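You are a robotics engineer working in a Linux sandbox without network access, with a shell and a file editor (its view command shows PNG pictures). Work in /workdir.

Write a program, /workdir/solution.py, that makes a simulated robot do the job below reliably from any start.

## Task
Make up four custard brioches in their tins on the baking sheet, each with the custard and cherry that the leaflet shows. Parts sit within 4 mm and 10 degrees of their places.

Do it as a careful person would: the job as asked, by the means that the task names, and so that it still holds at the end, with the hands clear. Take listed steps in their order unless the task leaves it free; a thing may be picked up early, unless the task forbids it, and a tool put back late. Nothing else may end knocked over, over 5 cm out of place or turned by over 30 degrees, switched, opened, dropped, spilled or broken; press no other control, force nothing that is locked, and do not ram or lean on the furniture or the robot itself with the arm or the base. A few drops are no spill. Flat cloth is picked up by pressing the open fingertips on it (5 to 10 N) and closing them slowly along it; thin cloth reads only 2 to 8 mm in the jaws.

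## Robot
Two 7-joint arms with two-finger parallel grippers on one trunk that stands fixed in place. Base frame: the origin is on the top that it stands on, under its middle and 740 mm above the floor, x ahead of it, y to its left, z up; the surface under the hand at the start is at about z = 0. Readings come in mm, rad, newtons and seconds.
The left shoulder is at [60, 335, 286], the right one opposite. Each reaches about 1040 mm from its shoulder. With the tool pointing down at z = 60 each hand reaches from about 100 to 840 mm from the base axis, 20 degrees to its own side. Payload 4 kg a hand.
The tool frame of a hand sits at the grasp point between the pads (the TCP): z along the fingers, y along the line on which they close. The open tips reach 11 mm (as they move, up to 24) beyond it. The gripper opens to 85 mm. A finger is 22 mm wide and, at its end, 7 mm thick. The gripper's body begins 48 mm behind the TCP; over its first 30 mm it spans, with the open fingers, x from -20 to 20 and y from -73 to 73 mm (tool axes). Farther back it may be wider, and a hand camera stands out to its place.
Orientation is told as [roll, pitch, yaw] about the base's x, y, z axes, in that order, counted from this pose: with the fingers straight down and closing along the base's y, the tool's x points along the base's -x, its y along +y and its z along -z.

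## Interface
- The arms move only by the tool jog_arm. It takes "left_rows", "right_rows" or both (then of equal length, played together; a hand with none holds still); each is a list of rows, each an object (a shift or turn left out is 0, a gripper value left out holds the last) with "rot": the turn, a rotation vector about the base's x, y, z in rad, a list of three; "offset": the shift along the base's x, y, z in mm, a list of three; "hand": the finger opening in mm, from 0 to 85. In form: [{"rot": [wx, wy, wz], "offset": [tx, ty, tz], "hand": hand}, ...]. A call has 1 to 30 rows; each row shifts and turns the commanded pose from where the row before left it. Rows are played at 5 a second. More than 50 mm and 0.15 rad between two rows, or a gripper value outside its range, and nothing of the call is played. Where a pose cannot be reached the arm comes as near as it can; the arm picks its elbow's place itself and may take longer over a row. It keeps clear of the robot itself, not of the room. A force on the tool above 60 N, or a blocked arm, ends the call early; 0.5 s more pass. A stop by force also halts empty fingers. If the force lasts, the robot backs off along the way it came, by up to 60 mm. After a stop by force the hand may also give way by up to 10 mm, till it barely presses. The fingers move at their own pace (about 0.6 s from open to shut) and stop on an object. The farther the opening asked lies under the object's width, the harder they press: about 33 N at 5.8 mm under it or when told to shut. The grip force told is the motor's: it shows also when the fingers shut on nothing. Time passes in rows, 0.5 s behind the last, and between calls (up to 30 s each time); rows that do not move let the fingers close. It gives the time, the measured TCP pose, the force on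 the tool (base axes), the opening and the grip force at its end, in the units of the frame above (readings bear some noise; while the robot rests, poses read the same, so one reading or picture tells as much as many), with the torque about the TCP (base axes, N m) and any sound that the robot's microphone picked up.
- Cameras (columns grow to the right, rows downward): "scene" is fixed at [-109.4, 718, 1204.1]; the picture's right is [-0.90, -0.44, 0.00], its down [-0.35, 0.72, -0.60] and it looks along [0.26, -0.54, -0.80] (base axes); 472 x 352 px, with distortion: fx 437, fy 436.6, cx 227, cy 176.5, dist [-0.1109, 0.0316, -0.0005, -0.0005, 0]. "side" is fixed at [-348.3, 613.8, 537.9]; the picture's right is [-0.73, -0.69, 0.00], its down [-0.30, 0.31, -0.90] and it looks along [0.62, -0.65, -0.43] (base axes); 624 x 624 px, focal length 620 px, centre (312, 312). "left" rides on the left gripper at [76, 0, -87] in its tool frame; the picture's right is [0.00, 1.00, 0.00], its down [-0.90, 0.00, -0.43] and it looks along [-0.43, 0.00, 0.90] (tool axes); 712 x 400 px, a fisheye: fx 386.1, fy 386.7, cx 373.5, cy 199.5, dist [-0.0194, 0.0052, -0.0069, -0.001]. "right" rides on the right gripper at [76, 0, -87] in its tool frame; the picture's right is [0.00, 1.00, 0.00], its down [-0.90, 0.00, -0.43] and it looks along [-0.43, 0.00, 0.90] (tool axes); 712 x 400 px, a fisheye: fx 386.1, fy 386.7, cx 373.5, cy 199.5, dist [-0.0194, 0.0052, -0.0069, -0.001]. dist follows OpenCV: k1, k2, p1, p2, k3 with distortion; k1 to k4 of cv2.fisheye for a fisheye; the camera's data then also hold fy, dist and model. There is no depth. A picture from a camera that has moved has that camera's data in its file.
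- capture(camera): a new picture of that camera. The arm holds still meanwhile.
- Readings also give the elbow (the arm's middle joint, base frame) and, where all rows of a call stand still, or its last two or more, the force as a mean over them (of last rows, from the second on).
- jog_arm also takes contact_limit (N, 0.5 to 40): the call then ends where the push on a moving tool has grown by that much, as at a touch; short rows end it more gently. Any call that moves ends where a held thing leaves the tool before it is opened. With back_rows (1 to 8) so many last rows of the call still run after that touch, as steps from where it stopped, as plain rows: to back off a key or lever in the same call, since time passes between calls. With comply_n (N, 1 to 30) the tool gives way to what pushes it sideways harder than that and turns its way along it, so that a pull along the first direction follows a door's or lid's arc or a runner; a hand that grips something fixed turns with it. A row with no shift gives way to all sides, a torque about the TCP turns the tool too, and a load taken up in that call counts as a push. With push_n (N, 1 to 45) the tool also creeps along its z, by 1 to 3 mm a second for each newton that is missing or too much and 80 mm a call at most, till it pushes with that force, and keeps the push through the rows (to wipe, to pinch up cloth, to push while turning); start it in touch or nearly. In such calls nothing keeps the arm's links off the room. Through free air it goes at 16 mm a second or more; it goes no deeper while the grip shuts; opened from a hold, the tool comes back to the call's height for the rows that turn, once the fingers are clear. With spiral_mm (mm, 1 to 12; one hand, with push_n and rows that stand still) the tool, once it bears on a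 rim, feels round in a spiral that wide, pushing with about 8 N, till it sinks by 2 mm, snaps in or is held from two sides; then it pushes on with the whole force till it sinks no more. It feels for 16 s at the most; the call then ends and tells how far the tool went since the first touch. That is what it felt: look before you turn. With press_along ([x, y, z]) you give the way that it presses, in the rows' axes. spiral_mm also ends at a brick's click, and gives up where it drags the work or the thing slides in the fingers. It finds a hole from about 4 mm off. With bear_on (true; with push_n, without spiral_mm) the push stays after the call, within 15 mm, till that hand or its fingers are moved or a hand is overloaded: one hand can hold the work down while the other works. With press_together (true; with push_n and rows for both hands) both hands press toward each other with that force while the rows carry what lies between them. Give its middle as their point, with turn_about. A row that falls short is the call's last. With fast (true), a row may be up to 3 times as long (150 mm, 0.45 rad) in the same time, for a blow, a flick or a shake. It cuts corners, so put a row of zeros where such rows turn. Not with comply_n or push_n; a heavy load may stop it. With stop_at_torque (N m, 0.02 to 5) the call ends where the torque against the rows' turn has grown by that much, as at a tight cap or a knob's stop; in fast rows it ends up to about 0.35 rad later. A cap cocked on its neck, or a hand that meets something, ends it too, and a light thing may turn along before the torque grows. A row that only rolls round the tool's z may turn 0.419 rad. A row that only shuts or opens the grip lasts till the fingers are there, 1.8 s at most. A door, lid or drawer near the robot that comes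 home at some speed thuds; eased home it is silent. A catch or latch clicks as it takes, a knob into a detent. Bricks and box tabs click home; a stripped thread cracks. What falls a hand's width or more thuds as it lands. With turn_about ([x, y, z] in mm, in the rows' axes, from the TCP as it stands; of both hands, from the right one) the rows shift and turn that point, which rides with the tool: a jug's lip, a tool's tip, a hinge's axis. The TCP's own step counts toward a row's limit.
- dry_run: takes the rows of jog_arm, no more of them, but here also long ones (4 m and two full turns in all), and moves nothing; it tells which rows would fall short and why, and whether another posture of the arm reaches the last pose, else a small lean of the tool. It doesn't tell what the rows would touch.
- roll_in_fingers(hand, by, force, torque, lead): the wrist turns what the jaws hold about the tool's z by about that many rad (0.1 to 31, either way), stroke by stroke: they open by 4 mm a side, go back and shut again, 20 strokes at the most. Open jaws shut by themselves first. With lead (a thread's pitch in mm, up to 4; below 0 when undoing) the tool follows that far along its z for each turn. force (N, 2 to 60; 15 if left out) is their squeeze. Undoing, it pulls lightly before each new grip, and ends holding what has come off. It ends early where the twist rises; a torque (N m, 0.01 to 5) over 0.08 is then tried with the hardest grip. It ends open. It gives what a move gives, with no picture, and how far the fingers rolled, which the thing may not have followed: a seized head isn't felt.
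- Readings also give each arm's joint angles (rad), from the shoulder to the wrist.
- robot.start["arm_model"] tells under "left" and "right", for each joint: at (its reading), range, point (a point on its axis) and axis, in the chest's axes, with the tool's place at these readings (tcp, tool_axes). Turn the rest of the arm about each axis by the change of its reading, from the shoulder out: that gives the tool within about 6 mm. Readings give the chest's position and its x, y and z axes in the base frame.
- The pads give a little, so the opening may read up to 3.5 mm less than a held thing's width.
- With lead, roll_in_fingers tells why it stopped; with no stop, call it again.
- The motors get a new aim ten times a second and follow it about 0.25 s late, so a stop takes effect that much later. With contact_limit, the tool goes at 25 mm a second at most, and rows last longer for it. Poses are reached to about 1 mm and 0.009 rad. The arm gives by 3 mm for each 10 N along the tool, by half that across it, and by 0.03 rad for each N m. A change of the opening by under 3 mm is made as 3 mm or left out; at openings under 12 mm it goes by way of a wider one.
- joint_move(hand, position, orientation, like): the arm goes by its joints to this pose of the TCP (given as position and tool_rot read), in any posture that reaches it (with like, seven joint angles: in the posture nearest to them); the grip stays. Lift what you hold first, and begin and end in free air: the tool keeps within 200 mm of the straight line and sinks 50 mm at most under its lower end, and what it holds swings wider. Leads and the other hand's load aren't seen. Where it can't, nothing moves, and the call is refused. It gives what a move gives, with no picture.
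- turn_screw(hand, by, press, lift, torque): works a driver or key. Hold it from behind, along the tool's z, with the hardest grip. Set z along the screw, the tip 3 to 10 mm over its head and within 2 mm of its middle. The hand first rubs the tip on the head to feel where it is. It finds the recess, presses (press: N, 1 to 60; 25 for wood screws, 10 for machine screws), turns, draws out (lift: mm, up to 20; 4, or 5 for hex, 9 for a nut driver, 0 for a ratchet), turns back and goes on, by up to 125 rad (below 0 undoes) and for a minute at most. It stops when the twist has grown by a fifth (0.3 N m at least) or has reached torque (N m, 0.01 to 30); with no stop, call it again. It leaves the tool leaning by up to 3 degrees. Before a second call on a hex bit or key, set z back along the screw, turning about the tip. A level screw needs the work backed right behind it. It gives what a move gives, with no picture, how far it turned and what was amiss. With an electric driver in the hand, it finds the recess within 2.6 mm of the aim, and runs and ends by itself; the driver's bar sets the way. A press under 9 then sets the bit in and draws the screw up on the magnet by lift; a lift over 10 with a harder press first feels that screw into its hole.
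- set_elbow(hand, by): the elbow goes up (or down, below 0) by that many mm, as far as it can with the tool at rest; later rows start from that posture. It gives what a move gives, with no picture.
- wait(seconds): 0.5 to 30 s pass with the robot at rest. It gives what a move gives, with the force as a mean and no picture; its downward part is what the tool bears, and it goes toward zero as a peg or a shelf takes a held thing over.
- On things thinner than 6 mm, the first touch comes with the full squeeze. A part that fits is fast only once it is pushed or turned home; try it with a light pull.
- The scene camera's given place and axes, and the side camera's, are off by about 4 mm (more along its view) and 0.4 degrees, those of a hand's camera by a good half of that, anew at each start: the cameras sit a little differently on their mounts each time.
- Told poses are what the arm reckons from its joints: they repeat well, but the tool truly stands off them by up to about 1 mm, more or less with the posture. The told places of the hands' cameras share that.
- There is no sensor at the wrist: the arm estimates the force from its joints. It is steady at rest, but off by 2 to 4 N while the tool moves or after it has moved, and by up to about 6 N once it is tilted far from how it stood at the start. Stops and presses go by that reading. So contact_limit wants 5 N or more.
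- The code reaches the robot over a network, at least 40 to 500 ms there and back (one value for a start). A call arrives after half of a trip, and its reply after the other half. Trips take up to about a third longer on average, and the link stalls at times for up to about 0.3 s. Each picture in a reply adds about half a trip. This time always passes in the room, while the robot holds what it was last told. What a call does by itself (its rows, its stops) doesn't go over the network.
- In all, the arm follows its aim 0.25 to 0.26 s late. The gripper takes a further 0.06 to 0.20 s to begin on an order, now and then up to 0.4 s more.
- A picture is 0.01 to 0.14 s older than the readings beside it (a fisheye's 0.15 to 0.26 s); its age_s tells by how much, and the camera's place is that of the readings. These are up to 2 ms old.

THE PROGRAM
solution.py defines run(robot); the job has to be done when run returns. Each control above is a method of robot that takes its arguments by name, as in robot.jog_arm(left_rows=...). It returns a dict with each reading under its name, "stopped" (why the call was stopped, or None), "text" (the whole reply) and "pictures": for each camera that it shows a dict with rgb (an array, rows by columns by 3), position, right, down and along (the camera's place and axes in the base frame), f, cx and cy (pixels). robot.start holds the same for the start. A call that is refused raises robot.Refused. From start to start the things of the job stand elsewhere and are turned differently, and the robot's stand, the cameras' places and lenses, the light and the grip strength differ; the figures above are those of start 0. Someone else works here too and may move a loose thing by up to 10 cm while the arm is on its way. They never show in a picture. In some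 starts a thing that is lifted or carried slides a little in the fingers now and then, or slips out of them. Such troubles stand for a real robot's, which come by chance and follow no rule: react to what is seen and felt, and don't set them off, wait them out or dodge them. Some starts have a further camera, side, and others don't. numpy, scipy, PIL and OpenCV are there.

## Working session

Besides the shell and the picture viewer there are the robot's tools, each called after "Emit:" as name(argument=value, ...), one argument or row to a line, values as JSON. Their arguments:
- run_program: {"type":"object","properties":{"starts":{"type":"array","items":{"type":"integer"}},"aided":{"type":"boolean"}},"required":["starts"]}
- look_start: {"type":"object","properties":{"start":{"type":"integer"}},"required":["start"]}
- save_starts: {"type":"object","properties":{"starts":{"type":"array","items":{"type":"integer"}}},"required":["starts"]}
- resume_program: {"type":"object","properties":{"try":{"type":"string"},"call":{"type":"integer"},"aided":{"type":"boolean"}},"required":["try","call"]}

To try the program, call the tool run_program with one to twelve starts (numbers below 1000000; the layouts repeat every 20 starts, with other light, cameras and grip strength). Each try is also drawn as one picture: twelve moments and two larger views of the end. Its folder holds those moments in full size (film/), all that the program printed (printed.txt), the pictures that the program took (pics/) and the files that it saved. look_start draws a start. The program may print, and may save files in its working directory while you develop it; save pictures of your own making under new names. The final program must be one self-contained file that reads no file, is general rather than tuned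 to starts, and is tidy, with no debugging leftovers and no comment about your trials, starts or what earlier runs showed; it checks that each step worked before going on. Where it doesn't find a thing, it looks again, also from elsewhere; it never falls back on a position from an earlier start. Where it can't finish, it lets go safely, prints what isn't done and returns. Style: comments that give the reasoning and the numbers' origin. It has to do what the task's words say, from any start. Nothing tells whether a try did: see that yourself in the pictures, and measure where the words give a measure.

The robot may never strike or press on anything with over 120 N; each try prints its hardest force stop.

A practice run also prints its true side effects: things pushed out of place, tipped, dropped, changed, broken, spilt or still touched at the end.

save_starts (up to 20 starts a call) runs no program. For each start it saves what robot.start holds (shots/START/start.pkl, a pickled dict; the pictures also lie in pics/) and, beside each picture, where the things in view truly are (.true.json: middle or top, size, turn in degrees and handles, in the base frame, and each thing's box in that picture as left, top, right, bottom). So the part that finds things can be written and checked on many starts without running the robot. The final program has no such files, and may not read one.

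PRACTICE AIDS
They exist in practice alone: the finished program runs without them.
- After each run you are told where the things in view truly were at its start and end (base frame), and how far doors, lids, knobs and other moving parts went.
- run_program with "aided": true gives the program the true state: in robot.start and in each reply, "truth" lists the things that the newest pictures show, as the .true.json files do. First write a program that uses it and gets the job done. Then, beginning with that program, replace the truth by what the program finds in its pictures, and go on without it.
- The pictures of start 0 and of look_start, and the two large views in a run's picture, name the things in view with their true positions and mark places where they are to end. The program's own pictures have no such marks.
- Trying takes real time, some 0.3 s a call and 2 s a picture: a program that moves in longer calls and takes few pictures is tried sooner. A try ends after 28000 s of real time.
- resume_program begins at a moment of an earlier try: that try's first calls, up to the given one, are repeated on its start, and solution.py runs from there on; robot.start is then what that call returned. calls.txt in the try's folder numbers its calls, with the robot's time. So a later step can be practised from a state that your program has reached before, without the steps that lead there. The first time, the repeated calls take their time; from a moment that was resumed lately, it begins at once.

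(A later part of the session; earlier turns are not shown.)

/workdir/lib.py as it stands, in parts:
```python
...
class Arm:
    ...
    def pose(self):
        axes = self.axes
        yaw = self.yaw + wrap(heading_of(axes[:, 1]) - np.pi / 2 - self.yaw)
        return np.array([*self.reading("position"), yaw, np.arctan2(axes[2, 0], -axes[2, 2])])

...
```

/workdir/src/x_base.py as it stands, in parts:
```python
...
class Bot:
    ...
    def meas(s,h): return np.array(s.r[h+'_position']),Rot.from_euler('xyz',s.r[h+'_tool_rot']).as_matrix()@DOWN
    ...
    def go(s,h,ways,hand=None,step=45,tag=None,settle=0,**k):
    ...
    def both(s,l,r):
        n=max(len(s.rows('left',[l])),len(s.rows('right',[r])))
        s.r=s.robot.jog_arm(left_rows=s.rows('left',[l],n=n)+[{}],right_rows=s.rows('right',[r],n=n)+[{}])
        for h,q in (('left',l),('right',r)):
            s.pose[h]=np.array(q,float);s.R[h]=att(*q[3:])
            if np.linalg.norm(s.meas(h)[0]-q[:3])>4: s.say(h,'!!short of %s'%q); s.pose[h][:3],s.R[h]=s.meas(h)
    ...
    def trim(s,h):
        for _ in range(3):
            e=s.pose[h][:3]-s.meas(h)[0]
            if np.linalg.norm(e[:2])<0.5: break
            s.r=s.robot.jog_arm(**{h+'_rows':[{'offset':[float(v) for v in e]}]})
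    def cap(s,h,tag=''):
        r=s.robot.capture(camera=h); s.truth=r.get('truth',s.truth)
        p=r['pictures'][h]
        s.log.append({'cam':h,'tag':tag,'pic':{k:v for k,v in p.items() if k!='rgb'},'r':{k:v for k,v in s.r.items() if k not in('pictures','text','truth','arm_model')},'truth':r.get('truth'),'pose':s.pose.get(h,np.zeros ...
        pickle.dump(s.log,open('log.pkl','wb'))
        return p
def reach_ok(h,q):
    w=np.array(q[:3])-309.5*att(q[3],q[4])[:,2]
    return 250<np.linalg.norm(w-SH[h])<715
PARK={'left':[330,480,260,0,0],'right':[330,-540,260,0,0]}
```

```bash
cd /workdir && ls runs | tr '\n' ' '; echo; for d in runs/013* runs/014_start20[01]; do echo == $d; grep -E "vanilla|choc|tin" $d/log.txt | cut -c1-330; done; cat src/x_grip6.py | sed -n 14,43p
```

```text
002_start4 003_start4 004_start4 005_start10 006_start21 006_start26 006_start28 006_start31 006_start33 006_start36 007_start100 007_start101 007_start102 007_start103 007_start104 007_start105 007_start107 007_start109 007_start114 007_start115 007_start117 007_start118 008_start200 008_start201 008_start202 008_start205 009_start200 009_start201 009_start202 009_start205 010_start200 010_start201 010_start205 011_start201 011_start205 012_start200 012_start201 012_start205 013_start200 013_start205 014_start200 014_start201 014_start205 014_start220 
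== runs/013_start200
tin 57.7 3.6 (1.6, 0.3) 0: 58.0/0.1(2.0)  57.7/0.2(1.9)  57.7/1.2(1.9)  
tin 57.7 3.6 (2.4, 1.1) 0: 57.7/3.0(1.9)  57.7/2.9(1.9)  57.7/2.8(1.9)  
tin 57.7 3.6 (1.6, 0.3) 0.6: 57.7/0.4(2.0)  57.7/0.5(1.9)  57.7/0.1(1.9)  
tin 57.7 3.6 (2.4, 1.1) 0.6: 57.7/2.6(1.9)  57.7/2.0(2.0)  57.7/3.3(2.5)  
tin 57.7 3.6 (3, 0.5) 0.6: 57.7/0.3(2.0)  57.7/0.9(2.0)  57.7/0.6(1.9)  
tin 57.7 3.6 (4, 0.5) 0.6: 57.7/0.1(1.7)  57.7/10.9(1.1)  57.7/1.3(1.9)  
tin 57.7 1 (1.1,) 0: 58.3/0.1(0.8)  58.3/0.0(0.8)  58.3/0.1(0.8)  
tin 57.7 1.5 (0.6,) 0: 57.7/3.5(1.3)  57.7/3.2(1.3)  57.7/3.8(1.3)  
tin 57.7 3.6 (1.4,) 0: 57.7/3.7(1.0)  57.7/4.0(0.9)  57.7/3.4(1.0)  
tin 57.7 3.6 (1.8,) 0: 57.7/3.5S(1.8)>66.1/0.0  57.7/2.1S(1.7)>66.1/0.0  57.7/33.5(1.0)>57.7/16.5  
tin 57.7 3.6 (2.0,) 0: 57.7/18.4(1.2)  57.7/16.5(1.2)  57.7/16.4(1.2)  
vanilla (26.7, [24.5], 0):  27.3 24.4/0.9(1.3) | 26.4 24.1/2.2(1.3) | 26.7 24.4/1.5(1.3) | 26.4 26.4/0.0(0.8) | 26.4 26.4/0.1(0.8) | 26.4 26.4/0.0(0.8) | 26.4 26.4/0.1(0.8) | 26.4 26.4/0.2(0.7) | 26.4 26.4/0.2(0.8) | 26.4 26.4/0.1(0.8) | 26.4 26.4/0.1(0.8) | 26.4 26.4/0.1(0.8) | 26.4 26.4/0.1(0.8) | 26.4 26.4/0.0(0.8) | 
vanilla (28, [24.4], 0):  28.4 24.9/1.4(1.3) | 27.5 24.9/0.3(1.2) | 27.5 23.5/2.8(1.3) | 28.1 24.9/1.0(1.3) | 28.4 24.9/0.4(1.0) | 27.5 23.5/2.8(1.3) | 28.4 24.9/1.6(1.3) | 27.5 24.9/0.3(1.3) | 27.5 26.1/1.8(1.2)>24.9/0.0 | 28.1 24.9/0.0(1.3) | 28.1 24.9/0.0(1.2) | 28.1 24.9/0.1(1.3) | 28.1 24.9/0.1(1.3) | 28.1 24.9/0.1(1.3) | 
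chocolate (28.2, [23.2, 24.5], 0.6):  28.1 23.5/2.5(1.2) | 28.4 24.1/1.4(1.2) | 28.1 24.1/2.2(1.2) | 28.4 24.4/1.6(1.2) | 28.1 24.1/2.1(1.2) | 28.4 24.4/1.6(1.2) | 28.1 24.1/2.2(1.2) | 28.7 24.4/1.0(1.2) | 28.1 24.1/2.0(1.1) | 28.7 24.4/2.0(1.2) | 28.1 24.1/2.2(1.1) | 28.7 24.4/1.5(1.2) | 28.1 24.1/1.5(1.2) | 28.7 25.5/0.1(2.0)>
chocolate (28.2, [23.2, 24.5], 0):  28.4 24.1/2.1(1.4) | 27.5 24.1/2.8(1.2) | 28.4 24.4/2.2(1.2) | 28.1 24.1/2.8(1.2) | 28.4 24.4/1.7(1.2) | 28.1 24.1/2.1(1.2) | 28.7 24.4/1.6(1.5) | 28.1 24.1/2.7(1.2) | 28.7 24.4/1.2(1.1) | 28.1 24.1/2.5(1.6) | 28.7 24.4/2.2(1.2) | 28.1 24.1/1.7(1.2) | 28.7 23.5/2.4(1.2) | 28.4 24.1/1.7(1.2) | 
== runs/013_start205
tin 57.6 3.6 (1.6, 0.3) 0: 57.6/0.4(2.0)  58.0/0.0(2.0)  57.6/0.3(1.9)  
tin 57.6 3.6 (2.4, 1.1) 0: 57.6/4.8(1.2)  57.6/2.4(2.0)  57.6/6.1(1.1)  
tin 57.6 3.6 (1.6, 0.3) 0.6: 57.6/0.1(2.0)  57.6/1.1(1.9)  57.6/2.5(1.2)  
tin 57.6 3.6 (2.4, 1.1) 0.6: 57.6/2.5(2.0)  57.6/5.9(1.2)  57.6/2.8(1.9)  
tin 57.6 3.6 (3, 0.5) 0.6: 57.6/0.3(2.1)  57.6/0.9(2.0)  57.6/0.2(1.9)  
tin 57.6 3.6 (4, 0.5) 0.6: 57.6/0.0(1.9)  57.6/0.2(2.3)  57.6/1.2(1.8)  
tin 57.6 1 (1.1,) 0: 58.4/0.0(0.8)  58.4/0.1(0.8)  58.4/0.1(0.8)  
tin 57.6 1.5 (0.6,) 0: 57.6/2.7(1.2)  57.6/3.4(1.3)  57.6/3.0(1.3)  
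tin 57.6 3.6 (1.4,) 0: 57.6/3.8(1.0)  57.6/3.6(0.9)  57.6/3.7(1.0)  
tin 57.6 3.6 (1.8,) 0: 57.6/34.5(1.2)  57.6/29.6(1.0)>57.6/34.4  57.6/34.3(1.2)  
tin 57.6 3.6 (2.0,) 0: 57.6/17.1(1.2)  57.6/17.1(1.2)  57.6/17.5(0.9)  
vanilla (26.7, [24.5], 0):  27.2 24.4/1.5(1.3) | 26.4 24.0/1.7(1.3) | 26.8 24.4/1.4(1.4) | 26.4 24.0/1.4(1.3) | 26.8 24.4/1.0(1.3) | 27.2 24.4/0.6(1.2) | 26.4 24.0/1.6(1.3) | 26.8 24.4/0.9(1.3) | 26.4 26.4/0.0(0.8) | 26.4 26.4/0.0(0.8) | 26.4 26.4/0.0(0.8) | 26.4 26.4/0.1(0.8) | 26.4 26.4/0.3(0.8) | 26.4 26.4/0.1(0.8) | 
vanilla (28, [24.4], 0):  28.4 24.4/0.0(1.3) | 28.4 24.4/0.1(1.3) | 28.4 24.4/0.0(1.2) | 28.4 24.4/0.1(1.3) | 28.4 24.4/0.0(1.2) | 28.4 24.4/0.0(1.3) | 28.4 24.4/0.0(1.3) | 28.4 24.4/0.1(1.4) | 28.4 24.4/0.0(1.3) | 28.4 24.4/0.1(0.8) | 28.4 24.4/0.1(1.3) | 28.4 24.4/0.0(1.3) | 28.4 24.4/0.1(1.3) | 28.4 24.4/0.0(1.3) | 
chocolate (28.2, [23.2, 24.5], 0):  28.4 23.2/3.7(1.4) | 28.0 24.0/2.4(1.2) | 28.8 23.2/3.4(1.4) | 28.0 24.0/2.0(1.2) | 28.8 24.4/2.7(1.1) | 28.0 24.0/2.4(1.4) | 28.8 24.4/2.0(1.2) | 28.0 23.2/3.3(1.2) | 28.0 23.2/3.5(1.2) | 28.0 24.0/1.6(1.3) | 28.8 23.6/3.0(1.2) | 28.4 25.6/0.0(1.9) | 28.8 22.8/3.1(1.4) | 28.8 23.6/2.1(1.2) | 
== runs/014_start200
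vanilla (29, [23.2, 24.7], 0.6):  24.1/1.7 25.5/0.1(1.9) 25.5/0.1(1.9) 23.5/1.8 23.5/1.4 24.9/0.1 26.1/0.0 26.1/0.0 26.1/0.1 26.1/0.0 26.1/0.0 26.1/0.0 26.1/0.1 26.1/0.0(2.1) 26.1/0.1 26.1/0.0 
vanilla (44, [23.2, 24.7], 0.6):  24.1/2.6 24.4/1.6 24.1/2.0 24.4/1.4 24.1/2.5 24.4/1.5 24.1/2.0 24.4/2.1 24.1/1.8 24.4/1.9 24.1/1.6 24.4/1.2 24.1/1.6 24.4/1.3 24.4/0.0 23.2/0.1 
chocolate (44, [23.2, 24.7], 0):  24.1/1.8 23.5/2.6 24.1/2.0 24.1/2.7 24.4/2.1 24.1/2.2 24.4/1.6 24.1/2.0 24.4/1.5 24.1/1.7 24.4/1.9 24.1/2.1 24.4/1.6 24.1/1.7 24.4/1.6 24.1/2.0 
chocolate (29, [23.2, 24.7], 0.6):  24.4/1.8 24.1/1.8 24.4/1.6 24.1/2.3 26.1/0.0(1.9)>25.2/1.9 24.1/2.1 26.1/0.0(1.9)>25.2/1.0 23.2/1.1 23.5/0.8 23.5/1.0 24.1/0.5 24.1/0.2 23.2/0.9 23.5/0.6 23.5/0.9 23.5/0.7 
== runs/014_start201
vanilla (29, [23.2, 24.7], 0.6):  23.9/1.9 23.6/2.2 25.9/0.0(2.1) 23.9/1.8 23.2/2.6 23.9/1.9 23.2/2.9 23.9/2.1 25.9/0.1(2.1) 23.6/2.0 25.9/0.0(2.2) 23.6/2.7 25.9/0.0(2.1) 23.6/1.7 24.8/0.1(2.1) 25.9/0.0(1.9) 
vanilla (44, [23.2, 24.7], 0.6):  23.6/1.7 23.9/1.3 23.6/2.0 25.9/0.1(2.2) 23.6/2.5 23.9/0.8 23.6/1.3 23.6/1.1 25.9/0.0(2.1) 23.6/1.9 25.2/0.1(2.2) 25.6/0.0(2.1) 23.9/1.2 23.6/1.8 25.2/0.0(2.3) 23.2/0.0 
chocolate (44, [23.2, 24.7], 0):  23.9/1.9 25.2/0.5(2.4) 23.9/1.9 25.9/0.0(2.1) 23.9/2.2 25.9/0.0(2.4) 23.6/2.4 25.9/0.0(2.3) 23.6/2.0 25.9/0.0(2.4) 23.6/2.0 24.8/0.1(2.3) 23.2/0.7 23.6/0.7 23.9/0.9 23.2/1.0 
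    plan={'tin':[None],'vanilla':[(26.7,[24.5],0),(28,[24.4],0)],'chocolate':[(28.2,[23.2,24.5],0.6),(28.2,[23.2,24.5],0)]}
    for key,variants in plan.items():
        for t,v in zip([t for t in T if key in t['name'].split()],variants):
            x,y,z=t['centre']; h='left' if y>-50 else 'right'; op=80 if key=='tin' else 51
            gz=47.2
            ps=[p for p in np.arange(0,0.8,0.05) if reach_ok(h,[x,y,gz,0,p])]
            if not ps: continue
            pitch=ps[0]; back=-att(0,pitch)[:,2]
            def P(dz): return [*(np.array([x,y,z])+back*(gz-z)+[0,0,dz]),0,pitch]
            b.go(h,[[*b.pose[h][:2],160,0,0],P(110),P(45)],hand=op,settle=1); b.cap(h,'hover')
            u=min([u for u in b.truth if u['name']==t['name']],key=lambda u:np.linalg.norm(np.subtract(u['centre'],t['centre'])))
            if np.linalg.norm(np.subtract(u['centre'],t['centre']))<3:
                b.go(h,[P(45),P(0)],step=15);b.trim(h)
                if key=='tin':
                    for _ in range(2): J(h,[52.0]); w0=b.r[h+'_grip_width']; J(h,[72.0])
                    for pre,ds,mv in [(3.6,(1.6,.3),0),(3.6,(2.4,1.1),0),(3.6,(1.6,.3),.6),(3.6,(2.4,1.1),.6),(3.6,(3,.5),.6),(3.6,(4,.5),.6),(1,(1.1,),0),(1.5,(.6,),0),(3.6,(1.4,),0),(3.6,(1.8,),0),(3.6,(2.0,),0)]:
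                        P_('tin',w0,pre,ds,mv,end=': ')
                        for rep in range(3):
                            J(h,[68.0]); J(h,[w0+pre]); P_(J(h,[w0-d for d in ds],mv)+W(h),end='  ')
                        P_()
                else:
                    P_(key,v,end=':  ')
                    for rep in range(14):
                        s=J(h,[v[0]]).split('/')[0]
                        P_(s,J(h,v[1],v[2])+W(h),end=' | ')
                        J(h,[36])
                    P_()
                J(h,[op])
            b.pose[h][:3],b.R[h]=b.meas(h)
            b.go(h,[P(100),PARK[h]])
```

```bash
cd /workdir && for d in runs/009_start20[01] runs/010* runs/011_start201 runs/012_start20[05]; do echo == $d; grep -E "vanilla|choc" -A0 $d/log.txt | cut -c1-420 | head -12; done
```

```text
== runs/009_start200
vanilla 0 (22.0, 0.0, 10.6, '') (22.0, 0.1)
vanilla 1 (22.0, 0.1, 14.3, '') (22.0, 0.1)
vanilla 2 (22.0, 0.0, 18.3, '') (22.0, 0.0)
vanilla 3 (22.0, 0.1, 22.5, '') (22.0, 0.1)
vanilla 4 (22.0, 0.0, 26.4, '') (22.0, 0.1)
vanilla 5 (22.0, 0.0, 30.4, '') (22.0, 0.1)
vanilla 0 (23.2, 2.5, 44.2, '') (23.2, 2.4)
vanilla 1 (23.2, 3.2, 48.0, '') (23.2, 2.8)
vanilla 2 (23.2, 3.0, 52.0, '') (23.2, 3.4)
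vanilla 3 (23.2, 3.3, 55.7, '') (23.2, 3.8)
vanilla 4 (23.2, 3.2, 59.7, '') (23.2, 3.0)
vanilla 5 (23.2, 3.6, 63.5, '') (23.2, 3.7)
== runs/009_start201
vanilla 0 (22.3, 0.0, 13.1, 'STOP') (22.3, 0.2)
vanilla 1 (22.9, 0.7, 17.7, '') (22.9, 0.9)
vanilla 2 (22.0, 1.4, 22.0, '') (22.0, 0.9)
vanilla 3 (22.3, 0.6, 26.6, '') (22.3, 1.2)
vanilla 4 (22.3, 0.5, 31.1, '') (22.3, 0.4)
vanilla 5 (22.9, 1.0, 35.7, '') (22.9, 1.3)
chocolate 0 (23.2, 3.0, 49.7, '') (23.2, 2.8)
chocolate 1 (23.2, 3.4, 55.0, '') (23.2, 3.8)
chocolate 2 (23.2, 3.3, 59.8, '') (23.2, 3.2)
chocolate 3 (23.2, 3.2, 65.1, '') (23.2, 2.8)
chocolate 4 (23.2, 2.9, 70.3, '') (23.2, 3.7)
chocolate 5 (22.3, 4.3, 75.4, '') (22.3, 4.4)
== runs/010_start200
vanilla [23.5] 24.1/1.9(1.2)  19.1/20.9(1.1)  23.2/0.1(1.2)  23.2/0.0(1.2)  23.2/0.0(1.2)  23.2/0.0(1.2)  23.2/0.1(1.1)  23.2/0.0(1.2)  23.2/0.1(1.0)  23.2/0.1(1.1)  
vanilla [23.5] 24.1/2.0(1.2)  24.1/2.1S(1.9)  23.5/0.0S(2.2)  23.5/0.1(1.2)  23.5/0.3(1.2)  23.5/0.1(1.2)  23.5/0.1(1.2)  23.5/0.0(1.2)  23.5/0.1(1.2)  23.5/0.0(1.1)  
chocolate [24.2] 24.1/0.0S(1.8)  24.1/0.2(1.2)  24.1/0.1(1.2)  24.1/0.1(1.2)  24.1/0.0(1.4)  24.1/0.1(1.2)  24.1/0.0(1.4)  24.1/0.0(0.9)  24.1/0.0(1.2)  24.1/0.1(1.0)  
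== runs/010_start201
vanilla [23.5] 23.9/0.0S(1.9)  23.9/0.1(1.3)  23.9/0.0(1.2)  23.9/0.1(1.5)  23.9/0.1(1.2)  23.9/0.1(1.5)  23.9/0.1(1.4)  23.9/0.1(1.3)  23.9/0.2(1.2)  23.9/0.0(1.5)  
chocolate [24.2] 24.5/0.8(1.4)  20.3/18.8(1.2)  24.5/0.1(1.4)  24.5/0.0(1.4)  24.5/0.2(1.4)  24.5/0.1(1.2)  24.5/0.0(1.4)  24.5/0.1(1.4)  24.5/0.1(1.4)  24.5/0.1(1.2)  
== runs/010_start205
vanilla [23.5] 23.6/0.1S(1.8)  23.6/0.1(1.1)  23.6/0.0(1.0)  23.6/0.1(1.0)  23.6/0.0(1.2)  23.6/0.0(1.0)  23.6/0.1(1.2)  23.6/0.1(1.0)  23.6/0.0(1.2)  23.6/0.1(1.2)  
vanilla [23.5] 23.6/0.1(1.4)  23.6/0.0(1.2)  23.6/0.0(1.0)  23.6/0.1(1.0)  23.6/0.1(1.0)  23.6/0.1(1.2)  23.6/0.1(1.0)  23.6/0.1(1.0)  23.6/0.0(1.2)  23.6/0.0(1.2)  
chocolate [24.2] 23.6/2.9(1.3)  23.6/3.0(1.0)  23.6/3.1(1.4)  24.0/0.0S(1.8)  24.0/0.1(1.1)  24.0/0.0(1.2)  24.0/0.0(1.0)  24.0/0.1(1.2)  24.0/0.0(1.2)  24.0/0.0(1.0)  
chocolate [24.2] 24.4/0.9(1.0)  23.2/3.2(0.9)  24.8/1.0(1.2)  23.6/2.7(1.4)  24.8/1.0(1.0)  23.2/3.3(1.4)  24.4/1.5(1.0)  24.8/1.1(1.2)  23.2/2.8(1.5)  24.4/1.4(1.0)  
== runs/011_start201
== runs/012_start200
vanilla 26.5:  26.1 26.1/0.1 | 26.1 26.1/0.2 | 26.1 26.1/0.0 | 26.1 26.1/0.1 | 26.1 26.1/0.1 | 26.1 26.1/0.0 | 27.3 27.3/0.0 | 27.3 27.3/0.0 | 27.3 27.3/0.1 | 26.7 24.4/0.9 | 
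vanilla 26.5:  26.4 26.4/0.2 | 26.4 26.4/0.1 | 26.1 26.1/0.1 | 26.1 26.1/0.1 | 26.1 26.1/0.1 | 26.1 26.1/0.0 | 26.1 26.1/0.0 | 26.1 26.1/0.1 | 26.1 26.1/0.1 | 27.3 27.3/0.0 | 
chocolate 26.0:  26.1 26.1/0.0 | 26.1 26.1/0.0 | 26.1 26.1/0.0 | 26.1 26.1/0.1 | 26.1 26.1/0.1 | 26.1 26.1/0.0 | 26.1 26.1/0.2 | 26.1 26.1/0.1 | 26.1 26.1/0.0 | 26.1 26.1/0.0 | 
chocolate 26.0:  26.1 24.4/1.5 | 26.4 26.4/0.0 | 26.4 26.4/0.1 | 26.4 26.4/0.0 | 26.4 26.4/0.0 | 26.4 26.4/0.0 | 26.1 26.1/0.0 | 26.1 26.1/0.1 | 26.1 26.1/0.0 | 26.1 26.1/0.0 | 
== runs/012_start205
vanilla 26.5:  26.0 24.0/2.1 | 26.8 26.8/0.1 | 26.8 26.8/0.0 | 26.8 26.8/0.0 | 26.8 26.8/0.0 | 26.8 26.8/0.1 | 26.8 26.8/0.1 | 26.8 26.8/0.1 | 26.8 26.8/0.1 | 26.8 26.8/0.1 | 
vanilla 26.5:  26.8 26.8/0.1 | 26.8 26.8/0.0 | 26.8 26.8/0.0 | 26.8 26.8/0.0 | 26.8 26.8/0.0 | 26.8 26.8/0.1 | 26.8 26.8/0.0 | 26.8 26.8/0.1 | 26.8 26.8/0.1 | 26.8 26.8/0.1 | 
chocolate 26.0:  26.0 24.8/0.0S | 25.6 25.6/0.0 | 25.6 25.6/0.0 | 25.6 25.6/0.0 | 25.6 25.6/0.0 | 25.6 25.6/0.0 | 25.6 25.6/0.0 | 25.6 25.6/0.0 | 25.6 25.6/0.1 | 25.6 25.6/0.0 | 
chocolate 26.0:  25.6 23.6/2.1 | 26.4 26.4/0.1 | 26.4 26.4/0.0 | 26.4 26.4/0.1 | 26.4 26.4/0.1 | 26.4 26.4/0.1 | 26.4 26.4/0.0 | 26.4 26.4/0.0 | 26.4 26.4/0.1 | 26.4 26.4/0.0 | 
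```

```bash
cd /workdir && cat > src/x_grip8.py <<'EOF'
def run(robot):
    b=Bot(robot); out=open('log.txt','w')
    def P_(*a,**k): print(*a,file=out,flush=True,**k)
    T=[t for t in b.truth if t['tilt']<5 and 'custard' in t['name']]
    b.both(PARK['left'],PARK['right'])
    h='right'
    rng=np.random.default_rng(int(abs(robot.start['pictures']['scene']['position'][0])*1000)%9973)
    def fmt(r,d): return '%.1f/%.1f%s%s'%(r[h+'_grip_width'],r[h+'_grip_force'],'S' if r['stopped'] else '','(%.1f)'%d if d>1.75 else '')
    def J(ws,mv=0):
        t0=b.r['time_s']; b.r=r=robot.jog_arm(**{h+'_rows':[{'hand':float(w),'offset':[0,0,mv*(-1)**i]} for i,w in enumerate(ws)]})
        return fmt(r,r['time_s']-t0-0.4*(len(ws)-1)*(mv==0)-0.2*max(len(ws)-2,0))
    def W(s=0.5):
        a=b.r[h+'_grip_width'],b.r[h+'_grip_force']
        b.r=r=robot.wait(seconds=s); c=r[h+'_grip_width'],r[h+'_grip_force']
        return '>%.1f/%.1f'%c if abs(a[0]-c[0])>0.9 or abs(a[1]-c[1])>2 else ''
    first=[1]
    def ROLL():
        t0=b.r['time_s']; z0=b.r[h+'_position'][2]; b.r=r=robot.roll_in_fingers(hand=h,by=-0.1,force=3,lead=-0.5)
        if first[0]: P_('[',r['text'].split('\n')[0][:300],r['time_s']-t0,r[h+'_position'][2]-z0,']'); first[0]=0
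        return fmt(r,0)
    V={'A':lambda:J([24.7])+W(),'B':lambda:ROLL()+W(),'C':lambda:J([25.6])[:4]+':'+J([22.5])+W(),'D':lambda:J([23.2])+W(),
       'E':lambda:J([23.2,24.2],2.0)+W(),'F':lambda:J([31,28,25,22],2.0)+W()}
    names=list(rng.permutation(list(V)))
    for t,v in zip(T,names):
        x,y,z=t['centre']; op=44; gz=47.3
        ps=[p for p in np.arange(0,0.8,0.05) if reach_ok(h,[x,y,gz,0,p])]
        if not ps or ps[0]>0: continue
        yaw=0
        def P(dz,dy=0): return [x-dy*np.sin(yaw),y+dy*np.cos(yaw),gz+dz,yaw,0]
        b.go(h,[[*b.pose[h][:2],160,0,0],P(110),P(45)],hand=op,settle=1); b.cap(h,'hover')
        u=min([u for u in b.truth if u['name']==t['name']],key=lambda u:np.linalg.norm(np.subtract(u['centre'],t['centre'])))
        x,y,z=u['centre']
        b.go(h,[P(45),P(0)],step=15);b.trim(h)
        P_(v,t['name'][4:7],end=':  ')
        for rep in range(8 if v=='B' else 30):
            s=V[v](); P_(s,end=' ')
            b.pose[h][:3],b.R[h]=b.meas(h)
            b.r=robot.jog_arm(**{h+'_rows':[{'hand':float(op)}]})
            if 'S' in s or '(' in s or '>' in s or float(s.split('/')[1][:3])>6:
                yaw-=1.05; P_('|',end=' ')
                if yaw<-2.5: break
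            b.go(h,[P(0,0.5*(-1)**rep)])
        P_()
        b.pose[h][:3],b.R[h]=b.meas(h)
        b.go(h,[P(100)]); b.cap(h,'after')
        b.go(h,[[x,y,160,0,0]])
EOF
cat src/x_base.py src/x_grip8.py > solution.py && python3 -m py_compile solution.py
```

```text
(no output)
```

Emit:
run_program(
  starts=[240,260,280,300,320,340],
  aided=true,
)

```text
start 240: the program crashed; ended at 224 s after 201 calls; force stops 0; side effects: bb custard1 broken; picture: runs/015_start240/film.png
truly, at the start (base frame, mm): ringed baking sheet middle [345.0, -100.0, 19.0], turned -90.0 degrees; silver fluted tin middle [165.0, 40.0, 19.0], turned -173.0 degrees; hollowed dough ball middle [185.0, 147.0, 32.0], turned 7.0 degrees; set vanilla custard middle [465.0, -245.0, 23.0], turned -80.0 degrees; red candied cherry middle [300.0, -280.0, 21.0], turned -90.0 degrees; silver fluted tin middle [270.0, 357.0, 25.0], turned -177.0 degrees; hollowed dough ball middle [476.0, 275.0, 32.0], turned -15.0 degrees; set vanilla custard middle [470.0, -344.0, 23.0], turned -46.0 degrees; red candied cherry middle [240.0, -345.0, 21.0], turned -90.0 degrees; black fluted tin middle [385.0, 245.0, 25.0], turned 153.0 degrees; hollowed dough ball middle [461.0, -552.0, 32.0], turned 157.0 degrees; set chocolate custard middle [348.0, -417.0, 23.0], turned -135.0 degrees; green candied cherry middle [240.0, -280.0, 21.0], turned -90.0 degrees; black fluted tin middle [505.0, 180.0, 25.0], turned -53.0 degrees; hollowed dough ball middle [276.0, -401.0, 32.0], turned -122.0 degrees; set chocolate custard middle [368.0, -354.0, 23.0], turned 28.0 degrees
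truly, at the end (base frame, mm): ringed baking sheet middle [345.0, -100.0, 19.0], turned -90.0 degrees; silver fluted tin middle [165.0, 40.0, 19.0], turned -173.0 degrees; hollowed dough ball middle [185.0, 147.0, 32.0], turned 7.0 degrees; set vanilla custard middle [465.0, -244.0, 23.0], turned -74.0 degrees; red candied cherry middle [300.0, -280.0, 21.0], turned -90.0 degrees; silver fluted tin middle [270.0, 357.0, 25.0], turned -177.0 degrees; hollowed dough ball middle [476.0, 275.0, 32.0], turned -15.0 degrees; set vanilla custard middle [471.0, -344.0, 23.0], turned -51.0 degrees; red candied cherry middle [240.0, -345.0, 21.0], turned -90.0 degrees; black fluted tin middle [385.0, 245.0, 25.0], turned 153.0 degrees; hollowed dough ball middle [461.0, -552.0, 32.0], turned 157.0 degrees; set chocolate custard middle [348.0, -417.0, 23.0], turned -135.0 degrees; green candied cherry middle [240.0, -280.0, 21.0], turned -90.0 degrees; black fluted tin middle [505.0, 180.0, 25.0], turned -53.0 degrees; hollowed dough ball middle [276.0, -401.0, 32.0], turned -122.0 degrees; set chocolate custard middle [368.0, -354.0, 23.0], turned 28.0 degrees
Traceback (most recent call last):
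  File "solution.py", line 108, in run
    b.go(h,[P(0,0.5*(-1)**rep)])
    ~~~~^^^^^^^^^^^^^^^^^^^^^^^^
  File "solution.py", line 33, in go
    s.r=s.robot.jog_arm(**{h+'_rows':rows[i:i+30]},**k)
        ~~~~~~~~~~~~~~~^^^^^^^^^^^^^^^^^^^^^^^^^^^^^^^^
Refused: row 1 steps farther than a row can; nothing moved

start 260: the program ran to its end; ended at 446 s after 365 calls; force stops 0; side effects: bb custard2 broken; bb custard3 broken; picture: runs/015_start260/film.png
truly, at the start (base frame, mm): ringed baking sheet middle [345.0, -100.0, 19.0], turned -90.0 degrees; silver fluted tin middle [165.0, 40.0, 19.0], turned -173.0 degrees; hollowed dough ball middle [185.0, 147.0, 32.0], turned 7.0 degrees; set vanilla custard middle [465.0, -245.0, 23.0], turned -80.0 degrees; red candied cherry middle [300.0, -280.0, 21.0], turned -90.0 degrees; silver fluted tin middle [270.0, 357.0, 25.0], turned -177.0 degrees; hollowed dough ball middle [476.0, 275.0, 32.0], turned -15.0 degrees; set vanilla custard middle [470.0, -344.0, 23.0], turned -46.0 degrees; red candied cherry middle [240.0, -345.0, 21.0], turned -90.0 degrees; black fluted tin middle [385.0, 245.0, 25.0], turned 153.0 degrees; hollowed dough ball middle [461.0, -552.0, 32.0], turned 157.0 degrees; set chocolate custard middle [348.0, -417.0, 23.0], turned -135.0 degrees; green candied cherry middle [240.0, -280.0, 21.0], turned -90.0 degrees; black fluted tin middle [505.0, 180.0, 25.0], turned -53.0 degrees; hollowed dough ball middle [276.0, -401.0, 32.0], turned -122.0 degrees; set chocolate custard middle [368.0, -354.0, 23.0], turned 28.0 degrees
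truly, at the end (base frame, mm): ringed baking sheet middle [345.0, -100.0, 19.0], turned -90.0 degrees; silver fluted tin middle [164.0, 40.0, 18.0], turned -172.0 degrees; hollowed dough ball middle [185.0, 147.0, 32.0], turned 7.0 degrees; set vanilla custard middle [426.0, -294.0, 23.0], turned -75.0 degrees; red candied cherry middle [300.0, -280.0, 21.0], turned -90.0 degrees; silver fluted tin middle [270.0, 357.0, 25.0], turned -177.0 degrees; hollowed dough ball middle [476.0, 275.0, 32.0], turned -15.0 degrees; set vanilla custard middle [470.0, -343.0, 23.0], turned -47.0 degrees; red candied cherry middle [240.0, -345.0, 21.0], turned -90.0 degrees; black fluted tin middle [385.0, 245.0, 25.0], turned 153.0 degrees; hollowed dough ball middle [461.0, -552.0, 32.0], turned 157.0 degrees; set chocolate custard middle [350.0, -416.0, 23.0], turned -109.0 degrees; green candied cherry middle [240.0, -280.0, 21.0], turned -90.0 degrees; black fluted tin middle [505.0, 180.0, 25.0], turned -53.0 degrees; hollowed dough ball middle [276.0, -401.0, 32.0], turned -122.0 degrees; set chocolate custard middle [368.0, -354.0, 23.0], turned 20.0 degrees

start 280: the program ran to its end; ended at 269 s after 178 calls; force stops 0; side effects: bb custard0 broken; bb custard1 broken; bb custard2 broken; bb custard3 broken; picture: runs/015_start280/film.png
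truly, at the start (base frame, mm): ringed baking sheet middle [345.0, -100.0, 19.0], turned -90.0 degrees; silver fluted tin middle [165.0, 40.0, 19.0], turned -173.0 degrees; hollowed dough ball middle [185.0, 147.0, 32.0], turned 7.0 degrees; set vanilla custard middle [465.0, -245.0, 23.0], turned -80.0 degrees; red candied cherry middle [300.0, -280.0, 21.0], turned -90.0 degrees; silver fluted tin middle [270.0, 357.0, 25.0], turned -177.0 degrees; hollowed dough ball middle [476.0, 275.0, 32.0], turned -15.0 degrees; set vanilla custard middle [470.0, -344.0, 23.0], turned -46.0 degrees; red candied cherry middle [240.0, -345.0, 21.0], turned -90.0 degrees; black fluted tin middle [385.0, 245.0, 25.0], turned 153.0 degrees; hollowed dough ball middle [461.0, -552.0, 32.0], turned 157.0 degrees; set chocolate custard middle [348.0, -417.0, 23.0], turned -135.0 degrees; green candied cherry middle [240.0, -280.0, 21.0], turned -90.0 degrees; black fluted tin middle [505.0, 180.0, 25.0], turned -53.0 degrees; hollowed dough ball middle [276.0, -401.0, 32.0], turned -122.0 degrees; set chocolate custard middle [368.0, -354.0, 23.0], turned 28.0 degrees
truly, at the end (base frame, mm): ringed baking sheet middle [345.0, -100.0, 19.0], turned -90.0 degrees; silver fluted tin middle [164.0, 40.0, 19.0], turned -172.0 degrees; hollowed dough ball middle [185.0, 147.0, 32.0], turned 7.0 degrees; set vanilla custard middle [466.0, -245.0, 23.0], turned -70.0 degrees; red candied cherry middle [300.0, -280.0, 21.0], turned -90.0 degrees; silver fluted tin middle [270.0, 357.0, 25.0], turned -177.0 degrees; hollowed dough ball middle [476.0, 275.0, 32.0], turned -15.0 degrees; set vanilla custard middle [469.0, -344.0, 23.0], turned -46.0 degrees; red candied cherry middle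 [240.0, -345.0, 21.0], turned -90.0 degrees; black fluted tin middle [385.0, 245.0, 25.0], turned 153.0 degrees; hollowed dough ball middle [461.0, -552.0, 32.0], turned 157.0 degrees; set chocolate custard middle [348.0, -416.0, 23.0], turned -139.0 degrees; green candied cherry middle [240.0, -280.0, 21.0], turned -90.0 degrees; black fluted tin middle [505.0, 180.0, 25.0], turned -53.0 degrees; hollowed dough ball middle [276.0, -401.0, 32.0], turned -122.0 degrees; set chocolate custard middle [368.0, -355.0, 23.0], turned 27.0 degrees

start 300: the program ran to its end; ended at 379 s after 263 calls; force stops 0; side effects: bb custard2 broken; picture: runs/015_start300/film.png
truly, at the start (base frame, mm): ringed baking sheet middle [345.0, -100.0, 19.0], turned -90.0 degrees; silver fluted tin middle [165.0, 40.0, 19.0], turned -173.0 degrees; hollowed dough ball middle [185.0, 147.0, 32.0], turned 7.0 degrees; set vanilla custard middle [465.0, -245.0, 23.0], turned -80.0 degrees; red candied cherry middle [300.0, -280.0, 21.0], turned -90.0 degrees; silver fluted tin middle [270.0, 357.0, 25.0], turned -177.0 degrees; hollowed dough ball middle [476.0, 275.0, 32.0], turned -15.0 degrees; set vanilla custard middle [470.0, -344.0, 23.0], turned -46.0 degrees; red candied cherry middle [240.0, -345.0, 21.0], turned -90.0 degrees; black fluted tin middle [385.0, 245.0, 25.0], turned 153.0 degrees; hollowed dough ball middle [461.0, -552.0, 32.0], turned 157.0 degrees; set chocolate custard middle [348.0, -417.0, 23.0], turned -135.0 degrees; green candied cherry middle [240.0, -280.0, 21.0], turned -90.0 degrees; black fluted tin middle [505.0, 180.0, 25.0], turned -53.0 degrees; hollowed dough ball middle [276.0, -401.0, 32.0], turned -122.0 degrees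; set chocolate custard middle [368.0, -354.0, 23.0], turned 28.0 degrees
truly, at the end (base frame, mm): ringed baking sheet middle [345.0, -100.0, 19.0], turned -90.0 degrees; silver fluted tin middle [164.0, 40.0, 18.0], turned -172.0 degrees; hollowed dough ball middle [185.0, 147.0, 32.0], turned 7.0 degrees; set vanilla custard middle [466.0, -245.0, 23.0], turned -79.0 degrees; red candied cherry middle [300.0, -280.0, 21.0], turned -90.0 degrees; silver fluted tin middle [270.0, 357.0, 25.0], turned -177.0 degrees; hollowed dough ball middle [476.0, 275.0, 32.0], turned -15.0 degrees; set vanilla custard middle [470.0, -344.0, 23.0], turned -51.0 degrees; red candied cherry middle [240.0, -345.0, 21.0], turned -90.0 degrees; black fluted tin middle [385.0, 245.0, 25.0], turned 153.0 degrees; hollowed dough ball middle [461.0, -552.0, 32.0], turned 157.0 degrees; set chocolate custard middle [349.0, -416.0, 23.0], turned -119.0 degrees; green candied cherry middle [240.0, -280.0, 21.0], turned -90.0 degrees; black fluted tin middle [505.0, 180.0, 25.0], turned -53.0 degrees; hollowed dough ball middle [276.0, -401.0, 32.0], turned -122.0 degrees; set chocolate custard middle [367.0, -354.0, 23.0], turned 26.0 degrees

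start 320: the program ran to its end; ended at 511 s after 446 calls; force stops 0; side effects: bb custard3 broken; picture: runs/015_start320/film.png
truly, at the start (base frame, mm): ringed baking sheet middle [345.0, -100.0, 19.0], turned -90.0 degrees; silver fluted tin middle [165.0, 40.0, 19.0], turned -173.0 degrees; hollowed dough ball middle [185.0, 147.0, 32.0], turned 7.0 degrees; set vanilla custard middle [465.0, -245.0, 23.0], turned -80.0 degrees; red candied cherry middle [300.0, -280.0, 21.0], turned -90.0 degrees; silver fluted tin middle [270.0, 357.0, 25.0], turned -177.0 degrees; hollowed dough ball middle [476.0, 275.0, 32.0], turned -15.0 degrees; set vanilla custard middle [470.0, -344.0, 23.0], turned -46.0 degrees; red candied cherry middle [240.0, -345.0, 21.0], turned -90.0 degrees; black fluted tin middle [385.0, 245.0, 25.0], turned 153.0 degrees; hollowed dough ball middle [461.0, -552.0, 32.0], turned 157.0 degrees; set chocolate custard middle [348.0, -417.0, 23.0], turned -135.0 degrees; green candied cherry middle [240.0, -280.0, 21.0], turned -90.0 degrees; black fluted tin middle [505.0, 180.0, 25.0], turned -53.0 degrees; hollowed dough ball middle [276.0, -401.0, 32.0], turned -122.0 degrees; set chocolate custard middle [368.0, -354.0, 23.0], turned 28.0 degrees
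truly, at the end (base frame, mm): ringed baking sheet middle [345.0, -100.0, 19.0], turned -90.0 degrees; silver fluted tin middle [163.0, 40.0, 18.0], turned -172.0 degrees; hollowed dough ball middle [185.0, 147.0, 32.0], turned 7.0 degrees; set vanilla custard middle [465.0, -245.0, 23.0], turned -74.0 degrees; red candied cherry middle [300.0, -280.0, 21.0], turned -90.0 degrees; silver fluted tin middle [270.0, 357.0, 25.0], turned -177.0 degrees; hollowed dough ball middle [476.0, 275.0, 32.0], turned -15.0 degrees; set vanilla custard middle [469.0, -344.0, 23.0], turned -46.0 degrees; red candied cherry middle [240.0, -345.0, 21.0], turned -90.0 degrees; black fluted tin middle [385.0, 245.0, 25.0], turned 153.0 degrees; hollowed dough ball middle [461.0, -552.0, 32.0], turned 157.0 degrees; set chocolate custard middle [350.0, -421.0, 23.0], turned -136.0 degrees; green candied cherry middle [240.0, -280.0, 21.0], turned -90.0 degrees; black fluted tin middle [505.0, 180.0, 25.0], turned -53.0 degrees; hollowed dough ball middle [276.0, -401.0, 32.0], turned -122.0 degrees; set chocolate custard middle [368.0, -353.0, 23.0], turned 49.0 degrees

start 340: the program ran to its end; ended at 692 s after 541 calls; force stops 0; side effects: bb custard0 broken; bb custard1 broken; bb custard3 broken; picture: runs/015_start340/film.png
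truly, at the start (base frame, mm): ringed baking sheet middle [345.0, -100.0, 19.0], turned -90.0 degrees; silver fluted tin middle [165.0, 40.0, 19.0], turned -173.0 degrees; hollowed dough ball middle [185.0, 147.0, 32.0], turned 7.0 degrees; set vanilla custard middle [465.0, -245.0, 23.0], turned -80.0 degrees; red candied cherry middle [300.0, -280.0, 21.0], turned -90.0 degrees; silver fluted tin middle [270.0, 357.0, 25.0], turned -177.0 degrees; hollowed dough ball middle [476.0, 275.0, 32.0], turned -15.0 degrees; set vanilla custard middle [470.0, -344.0, 23.0], turned -46.0 degrees; red candied cherry middle [240.0, -345.0, 21.0], turned -90.0 degrees; black fluted tin middle [385.0, 245.0, 25.0], turned 153.0 degrees; hollowed dough ball middle [461.0, -552.0, 32.0], turned 157.0 degrees; set chocolate custard middle [348.0, -417.0, 23.0], turned -135.0 degrees; green candied cherry middle [240.0, -280.0, 21.0], turned -90.0 degrees; black fluted tin middle [505.0, 180.0, 25.0], turned -53.0 degrees; hollowed dough ball middle [276.0, -401.0, 32.0], turned -122.0 degrees; set chocolate custard middle [368.0, -354.0, 23.0], turned 28.0 degrees
truly, at the end (base frame, mm): ringed baking sheet middle [345.0, -100.0, 19.0], turned -90.0 degrees; silver fluted tin middle [163.0, 40.0, 18.0], turned -171.0 degrees; hollowed dough ball middle [185.0, 147.0, 32.0], turned 7.0 degrees; set vanilla custard middle [466.0, -245.0, 23.0], turned -80.0 degrees; red candied cherry middle [300.0, -280.0, 21.0], turned -90.0 degrees; silver fluted tin middle [270.0, 357.0, 25.0], turned -177.0 degrees; hollowed dough ball middle [476.0, 275.0, 32.0], turned -15.0 degrees; set vanilla custard middle [472.0, -347.0, 23.0], turned -48.0 degrees; red candied cherry middle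 [240.0, -345.0, 21.0], turned -90.0 degrees; black fluted tin middle [385.0, 245.0, 25.0], turned 153.0 degrees; hollowed dough ball middle [461.0, -552.0, 32.0], turned 157.0 degrees; set chocolate custard middle [349.0, -416.0, 23.0], turned -134.0 degrees; green candied cherry middle [240.0, -280.0, 21.0], turned -90.0 degrees; black fluted tin middle [505.0, 180.0, 25.0], turned -53.0 degrees; hollowed dough ball middle [276.0, -401.0, 32.0], turned -122.0 degrees; set chocolate custard middle [369.0, -353.0, 23.0], turned 23.0 degrees
```

```bash
cd /workdir && for d in runs/015*; do echo == $d; cat $d/log.txt | sed 's/\b2\([0-9]\.[0-9]\)\//\1\//g' | cut -c1-520; done
```

```text
== runs/015_start240
A van:  5.2/0.6 5.2/0.6 4.9/0.8 4.9/0.4 4.9/0.6 5.2/0.3 5.2/0.0 5.2/0.0 5.2/0.1 5.2/0.0 5.2/0.1 5.2/0.1 5.2/0.1 5.2/0.0 5.2/0.1 5.2/0.0 5.2/0.2 5.2/0.2 5.2/0.1 5.2/0.2 5.2/0.0 5.2/0.0 5.2/0.0 5.2/0.1 5.2/0.0 5.2/0.1 5.2/0.1 5.2/0.1 5.2/0.1 5.2/0.1 
F van:  1.9/0.1S | 1.6/3.3 2.5/2.1 2.5/2.2 2.5/1.9 1.3/3.5 2.5/1.7 1.3/3.5 1.3/3.5 1.3/3.5 1.9/2.0 1.3/4.5 1.9/1.6 2.5/2.0 2.5/2.2 19.5/28.2>2.5/0.1 | 2.5/0.1 
== runs/015_start260
E van:  3.9/1.1(1.8) | 4.4/0.5 4.4/1.1 4.8/0.4 4.4/0.9 4.8/0.9 4.4/1.2 4.8/0.9 4.4/1.4 4.8/0.9 4.8/1.1 4.4/1.1 4.4/0.6 4.4/0.8 4.8/0.9 4.4/1.1 4.8/0.6 4.4/0.7 4.8/0.3 4.4/0.8 4.8/0.4 4.4/1.3 4.8/1.1 4.4/1.6 4.8/1.0 4.4/1.7 4.8/1.0 4.4/0.8 4.4/1.6 3.9/1.5 
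C van:  25.6:3.2/3.3 26.0:9.5/0.1>3.2/1.5 | 26.0:3.2/2.0 26.0:2.8/2.1 25.6:3.2/2.6 25.6:0.9/3.0>19.6/14.0 | 25.6:3.2/1.1 25.2:2.8/1.5 26.0:2.4/2.1 25.2:3.2/1.4 26.0:2.4/2.4 25.2:3.2/1.4 26.0:30.4/0.0>3.7/1.0 | 
B cho:  [ time_s: 238.8 4.600000000000023 0.3999999999999986 ]
2.8/0.2 1.6/0.1 1.1/0.1 0.0/0.1 0.9/0.0 0.0/0.1 19.6/0.0 0.0/0.1 
F cho:  2.8/4.5>2.8/0.6 | 3.2/3.0 2.4/11.0>6.0/0.1 | 2.8/3.2 2.8/2.8 3.2/2.6 2.8/2.8 2.8/2.6 2.8/2.9 2.8/3.4 3.2/2.6 2.8/2.5 2.8/2.5 2.8/3.4 2.8/3.5 2.8/2.8 2.8/2.6 2.8/2.5 2.8/3.0 2.8/2.6 2.8/2.4 2.8/2.8 2.8/3.4 2.8/2.7 2.4/2.5 2.8/3.5 2.8/1.8 2.4/3.2 2.8/2.1 2.8/1.9 
== runs/015_start280
B van:  [ time_s: 13.7 5.0 0.9000000000000057 ]
15.3/0.1 15.3/0.1 15.3/0.1 15.3/0.1 15.3/0.2 15.3/0.0 15.3/0.0 15.3/0.1 
F van:  2.8/3.7 3.2/3.1 2.8/8.9>2.4/1.5 | 2.8/1.9 1.1/15.1>1.6/0.1 | 2.4/1.1 4.8/1.5>2.4/0.0 | 
C cho:  25.6:3.7/2.5 25.6:3.7/2.6 26.0:3.2/3.0 26.0:3.7/2.4 25.6:3.2/2.0 26.0:3.2/2.9 26.0:3.2/2.8 26.0:3.7/2.5 25.2:3.2/2.7 26.0:18.1/18.1>2.8/0.0 | 25.6:3.2/1.1 26.0:1.6/2.9 25.6:2.8/0.8 25.6:30.0/0.1>2.8/0.6 | 26.0:18.1/20.6>3.2/0.0 | 
D cho:  3.9/1.9 3.9/2.4(1.8) | 4.8/4.0S>3.7/0.1 | 32.8/0.0(1.9)>3.7/0.1 | 
== runs/015_start300
D van:  3.6/0.9S(2.0) | 4.0/0.5>3.6/6.2 | 3.6/2.0 4.0/1.0(2.1) | 
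C van:  26.0:4.0/1.9 26.0:4.0/2.6 26.0:3.6/2.4 26.0:4.0/1.9 26.0:4.0/1.8 26.0:4.0/2.4 26.0:4.0/2.6 26.0:4.0/2.4 26.0:4.0/2.2 26.0:4.0/3.0 26.0:4.0/2.5 26.0:4.0/2.0 25.6:4.0/2.5 26.0:4.0/2.6 26.0:4.0/2.3 26.0:4.0/2.1 25.6:3.6/2.4 25.6:3.6/2.1 25.6:3.6/2.6 25.6:3.6/2.4 25.6:3.6/2.3 25.6:3.6/1.7 25.6:3.6/2.3 25.6:3.6/2.6 25.6:3.6/2.7 25.6:3.6/2.3 25.6:3.6/2.5 25.6:3.6/3.0 25.6:3.6/2.0 25.6:3.6/2.2 
B cho:  [ time_s: 248.9 4.900000000000006 0.5999999999999943 ]
18.0/0.1 17.6/0.0 17.6/0.1 17.6/0.0 17.6/0.0 17.2/0.1 15.6/0.0 15.6/0.0 
E cho:  4.8/1.1 4.0/0.1(1.8) | 4.8/1.4(1.8) | 4.4/1.2 4.8/1.1 4.4/1.8 4.8/0.6 4.4/1.9 4.8/1.1(1.8) | 
== runs/015_start320
D van:  4.5/1.8 3.9/1.4 3.2/7.1>3.9/1.5 | 3.6/2.4 3.2/2.2 3.9/2.3 3.6/1.9 3.2/2.6 3.9/1.0 3.6/1.9 3.9/0.4S(1.9) | 4.5/2.1 4.5/2.2 4.5/2.2 4.5/1.4 4.5/1.9 4.5/1.7 3.9/2.3 3.9/1.8 3.9/2.2 4.5/2.5 3.9/1.7 4.5/2.2 3.9/1.9 3.9/2.0 4.5/2.3 4.5/1.5 3.9/2.4 4.5/2.1 4.5/2.6 
C van:  25.9:3.9/2.8 25.9:3.6/2.8 25.6:3.6/2.8 25.9:3.9/2.8 25.9:3.6/3.2 25.6:3.6/3.3 25.6:0.9/0.2>3.6/2.5 | 25.2:3.2/1.9 25.2:3.2/2.1 25.2:3.6/2.2 25.2:3.6/2.4 25.2:3.6/2.1 25.2:3.6/1.7 25.2:3.6/2.0 25.2:3.6/1.9 25.2:3.6/2.6 25.2:3.2/2.2 25.9:3.2/2.7 25.9:3.2/1.4 25.9:3.2/2.1 25.9:3.2/2.7 25.9:3.2/2.8 25.9:3.2/2.8 25.9:3.2/2.1 25.9:3.2/2.8 25.9:3.2/2.7 25.9:3.2/1.9 25.9:0.3/14.8 | 25.9:32.4/0.0>3.6/1.2 | 
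F cho:  3.2/6.7>5.9/0.1 | 3.2/3.1 3.2/3.0 3.2/3.6 3.2/3.4 3.2/2.9 3.2/3.5 3.2/3.8 3.2/3.3 3.2/3.1 3.2/3.1 3.2/2.7 3.2/2.9 3.2/3.4 3.2/2.9 3.2/3.4 2.9/3.4 3.2/3.2 2.9/3.1 3.2/2.8 3.2/3.5 3.2/3.2 3.2/3.1 3.2/2.9 3.2/2.7 3.2/3.6 3.2/3.3 3.2/3.5 3.2/3.1 3.2/3.1 
B cho:  [ time_s: 452.4 4.899999999999977 0.3999999999999986 ]
3.6/0.0 2.3/0.2 2.3/0.2 2.3/0.0 2.3/0.1 2.3/0.2 2.9/0.1 2.9/0.1 
== runs/015_start340
C van:  25.5:2.9/3.5 25.5:2.9/3.1 25.5:3.1/1.9 26.0:31.9/0.1>3.1/0.8 | 25.3:2.9/2.0 26.0:2.4/2.9 26.0:2.9/2.8 25.5:2.4/2.8 25.3:2.9/1.6 25.5:2.0/2.7 26.0:2.4/0.0S(1.8) | 25.5:2.4/3.2 25.3:3.1/2.3 25.5:2.4/2.7 25.3:3.1/1.9 25.5:2.4/2.8 25.3:3.1/2.8 25.5:2.4/2.4 25.3:3.1/2.0 25.5:2.4/2.5 25.3:2.9/2.4 25.3:2.9/2.5 25.3:2.9/2.3 25.3:3.1/2.3 26.0:2.4/2.9 26.0:2.9/1.7 25.5:2.4/2.9 26.0:2.9/1.8 25.5:2.4/2.6 26.0:2.4/2.5 
E van:  4.9/0.8 4.4/1.8 4.9/1.7 18.7/12.9>4.0/0.0 | 4.4/0.4 4.4/0.4 4.4/0.3 4.4/0.0 4.4/0.0 4.4/0.3 4.4/0.7 4.4/0.4 4.4/1.0 4.4/0.1 4.4/0.1 4.4/0.1 4.0/1.3 4.4/0.8 4.4/0.5 4.4/0.1 4.0/0.5 4.9/0.1 4.0/0.1 4.4/0.7 4.4/0.1 4.4/0.2 4.4/0.2 4.4/0.1 4.4/0.0 4.0/0.5 
A cho:  5.3/0.9 5.5/0.1 4.9/1.1 5.3/0.9 5.3/1.1 5.5/0.3 4.9/1.2 4.9/1.0 5.3/0.5 5.3/0.1 5.5/0.4 4.9/1.5 5.3/1.2 5.3/0.5 5.3/0.6 4.9/1.8 4.9/1.0 5.3/1.0 5.3/0.8 5.5/0.3 4.9/1.0 5.3/0.8 5.3/0.8 5.3/0.8 4.9/1.0 4.9/1.0 5.3/0.3 5.3/0.8 5.5/0.1 4.9/0.8 
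D cho:  3.5/2.9 4.0/2.4 3.1/2.4 4.0/1.6 2.9/0.0S(2.2) | 3.5/1.7 2.4/3.5 3.5/1.4 2.9/0.0S(1.9) | 3.1/0.8 3.5/1.1 3.5/1.1 4.0/0.9 3.1/0.7 3.5/1.3 3.5/0.9 4.0/0.7 4.0/0.0 3.1/1.3 3.5/0.8 3.5/1.0 4.0/0.9 3.1/1.9 3.5/1.1 3.5/0.8 3.5/0.5 4.0/0.3 3.1/0.9 3.5/0.9 3.5/0.7 
```

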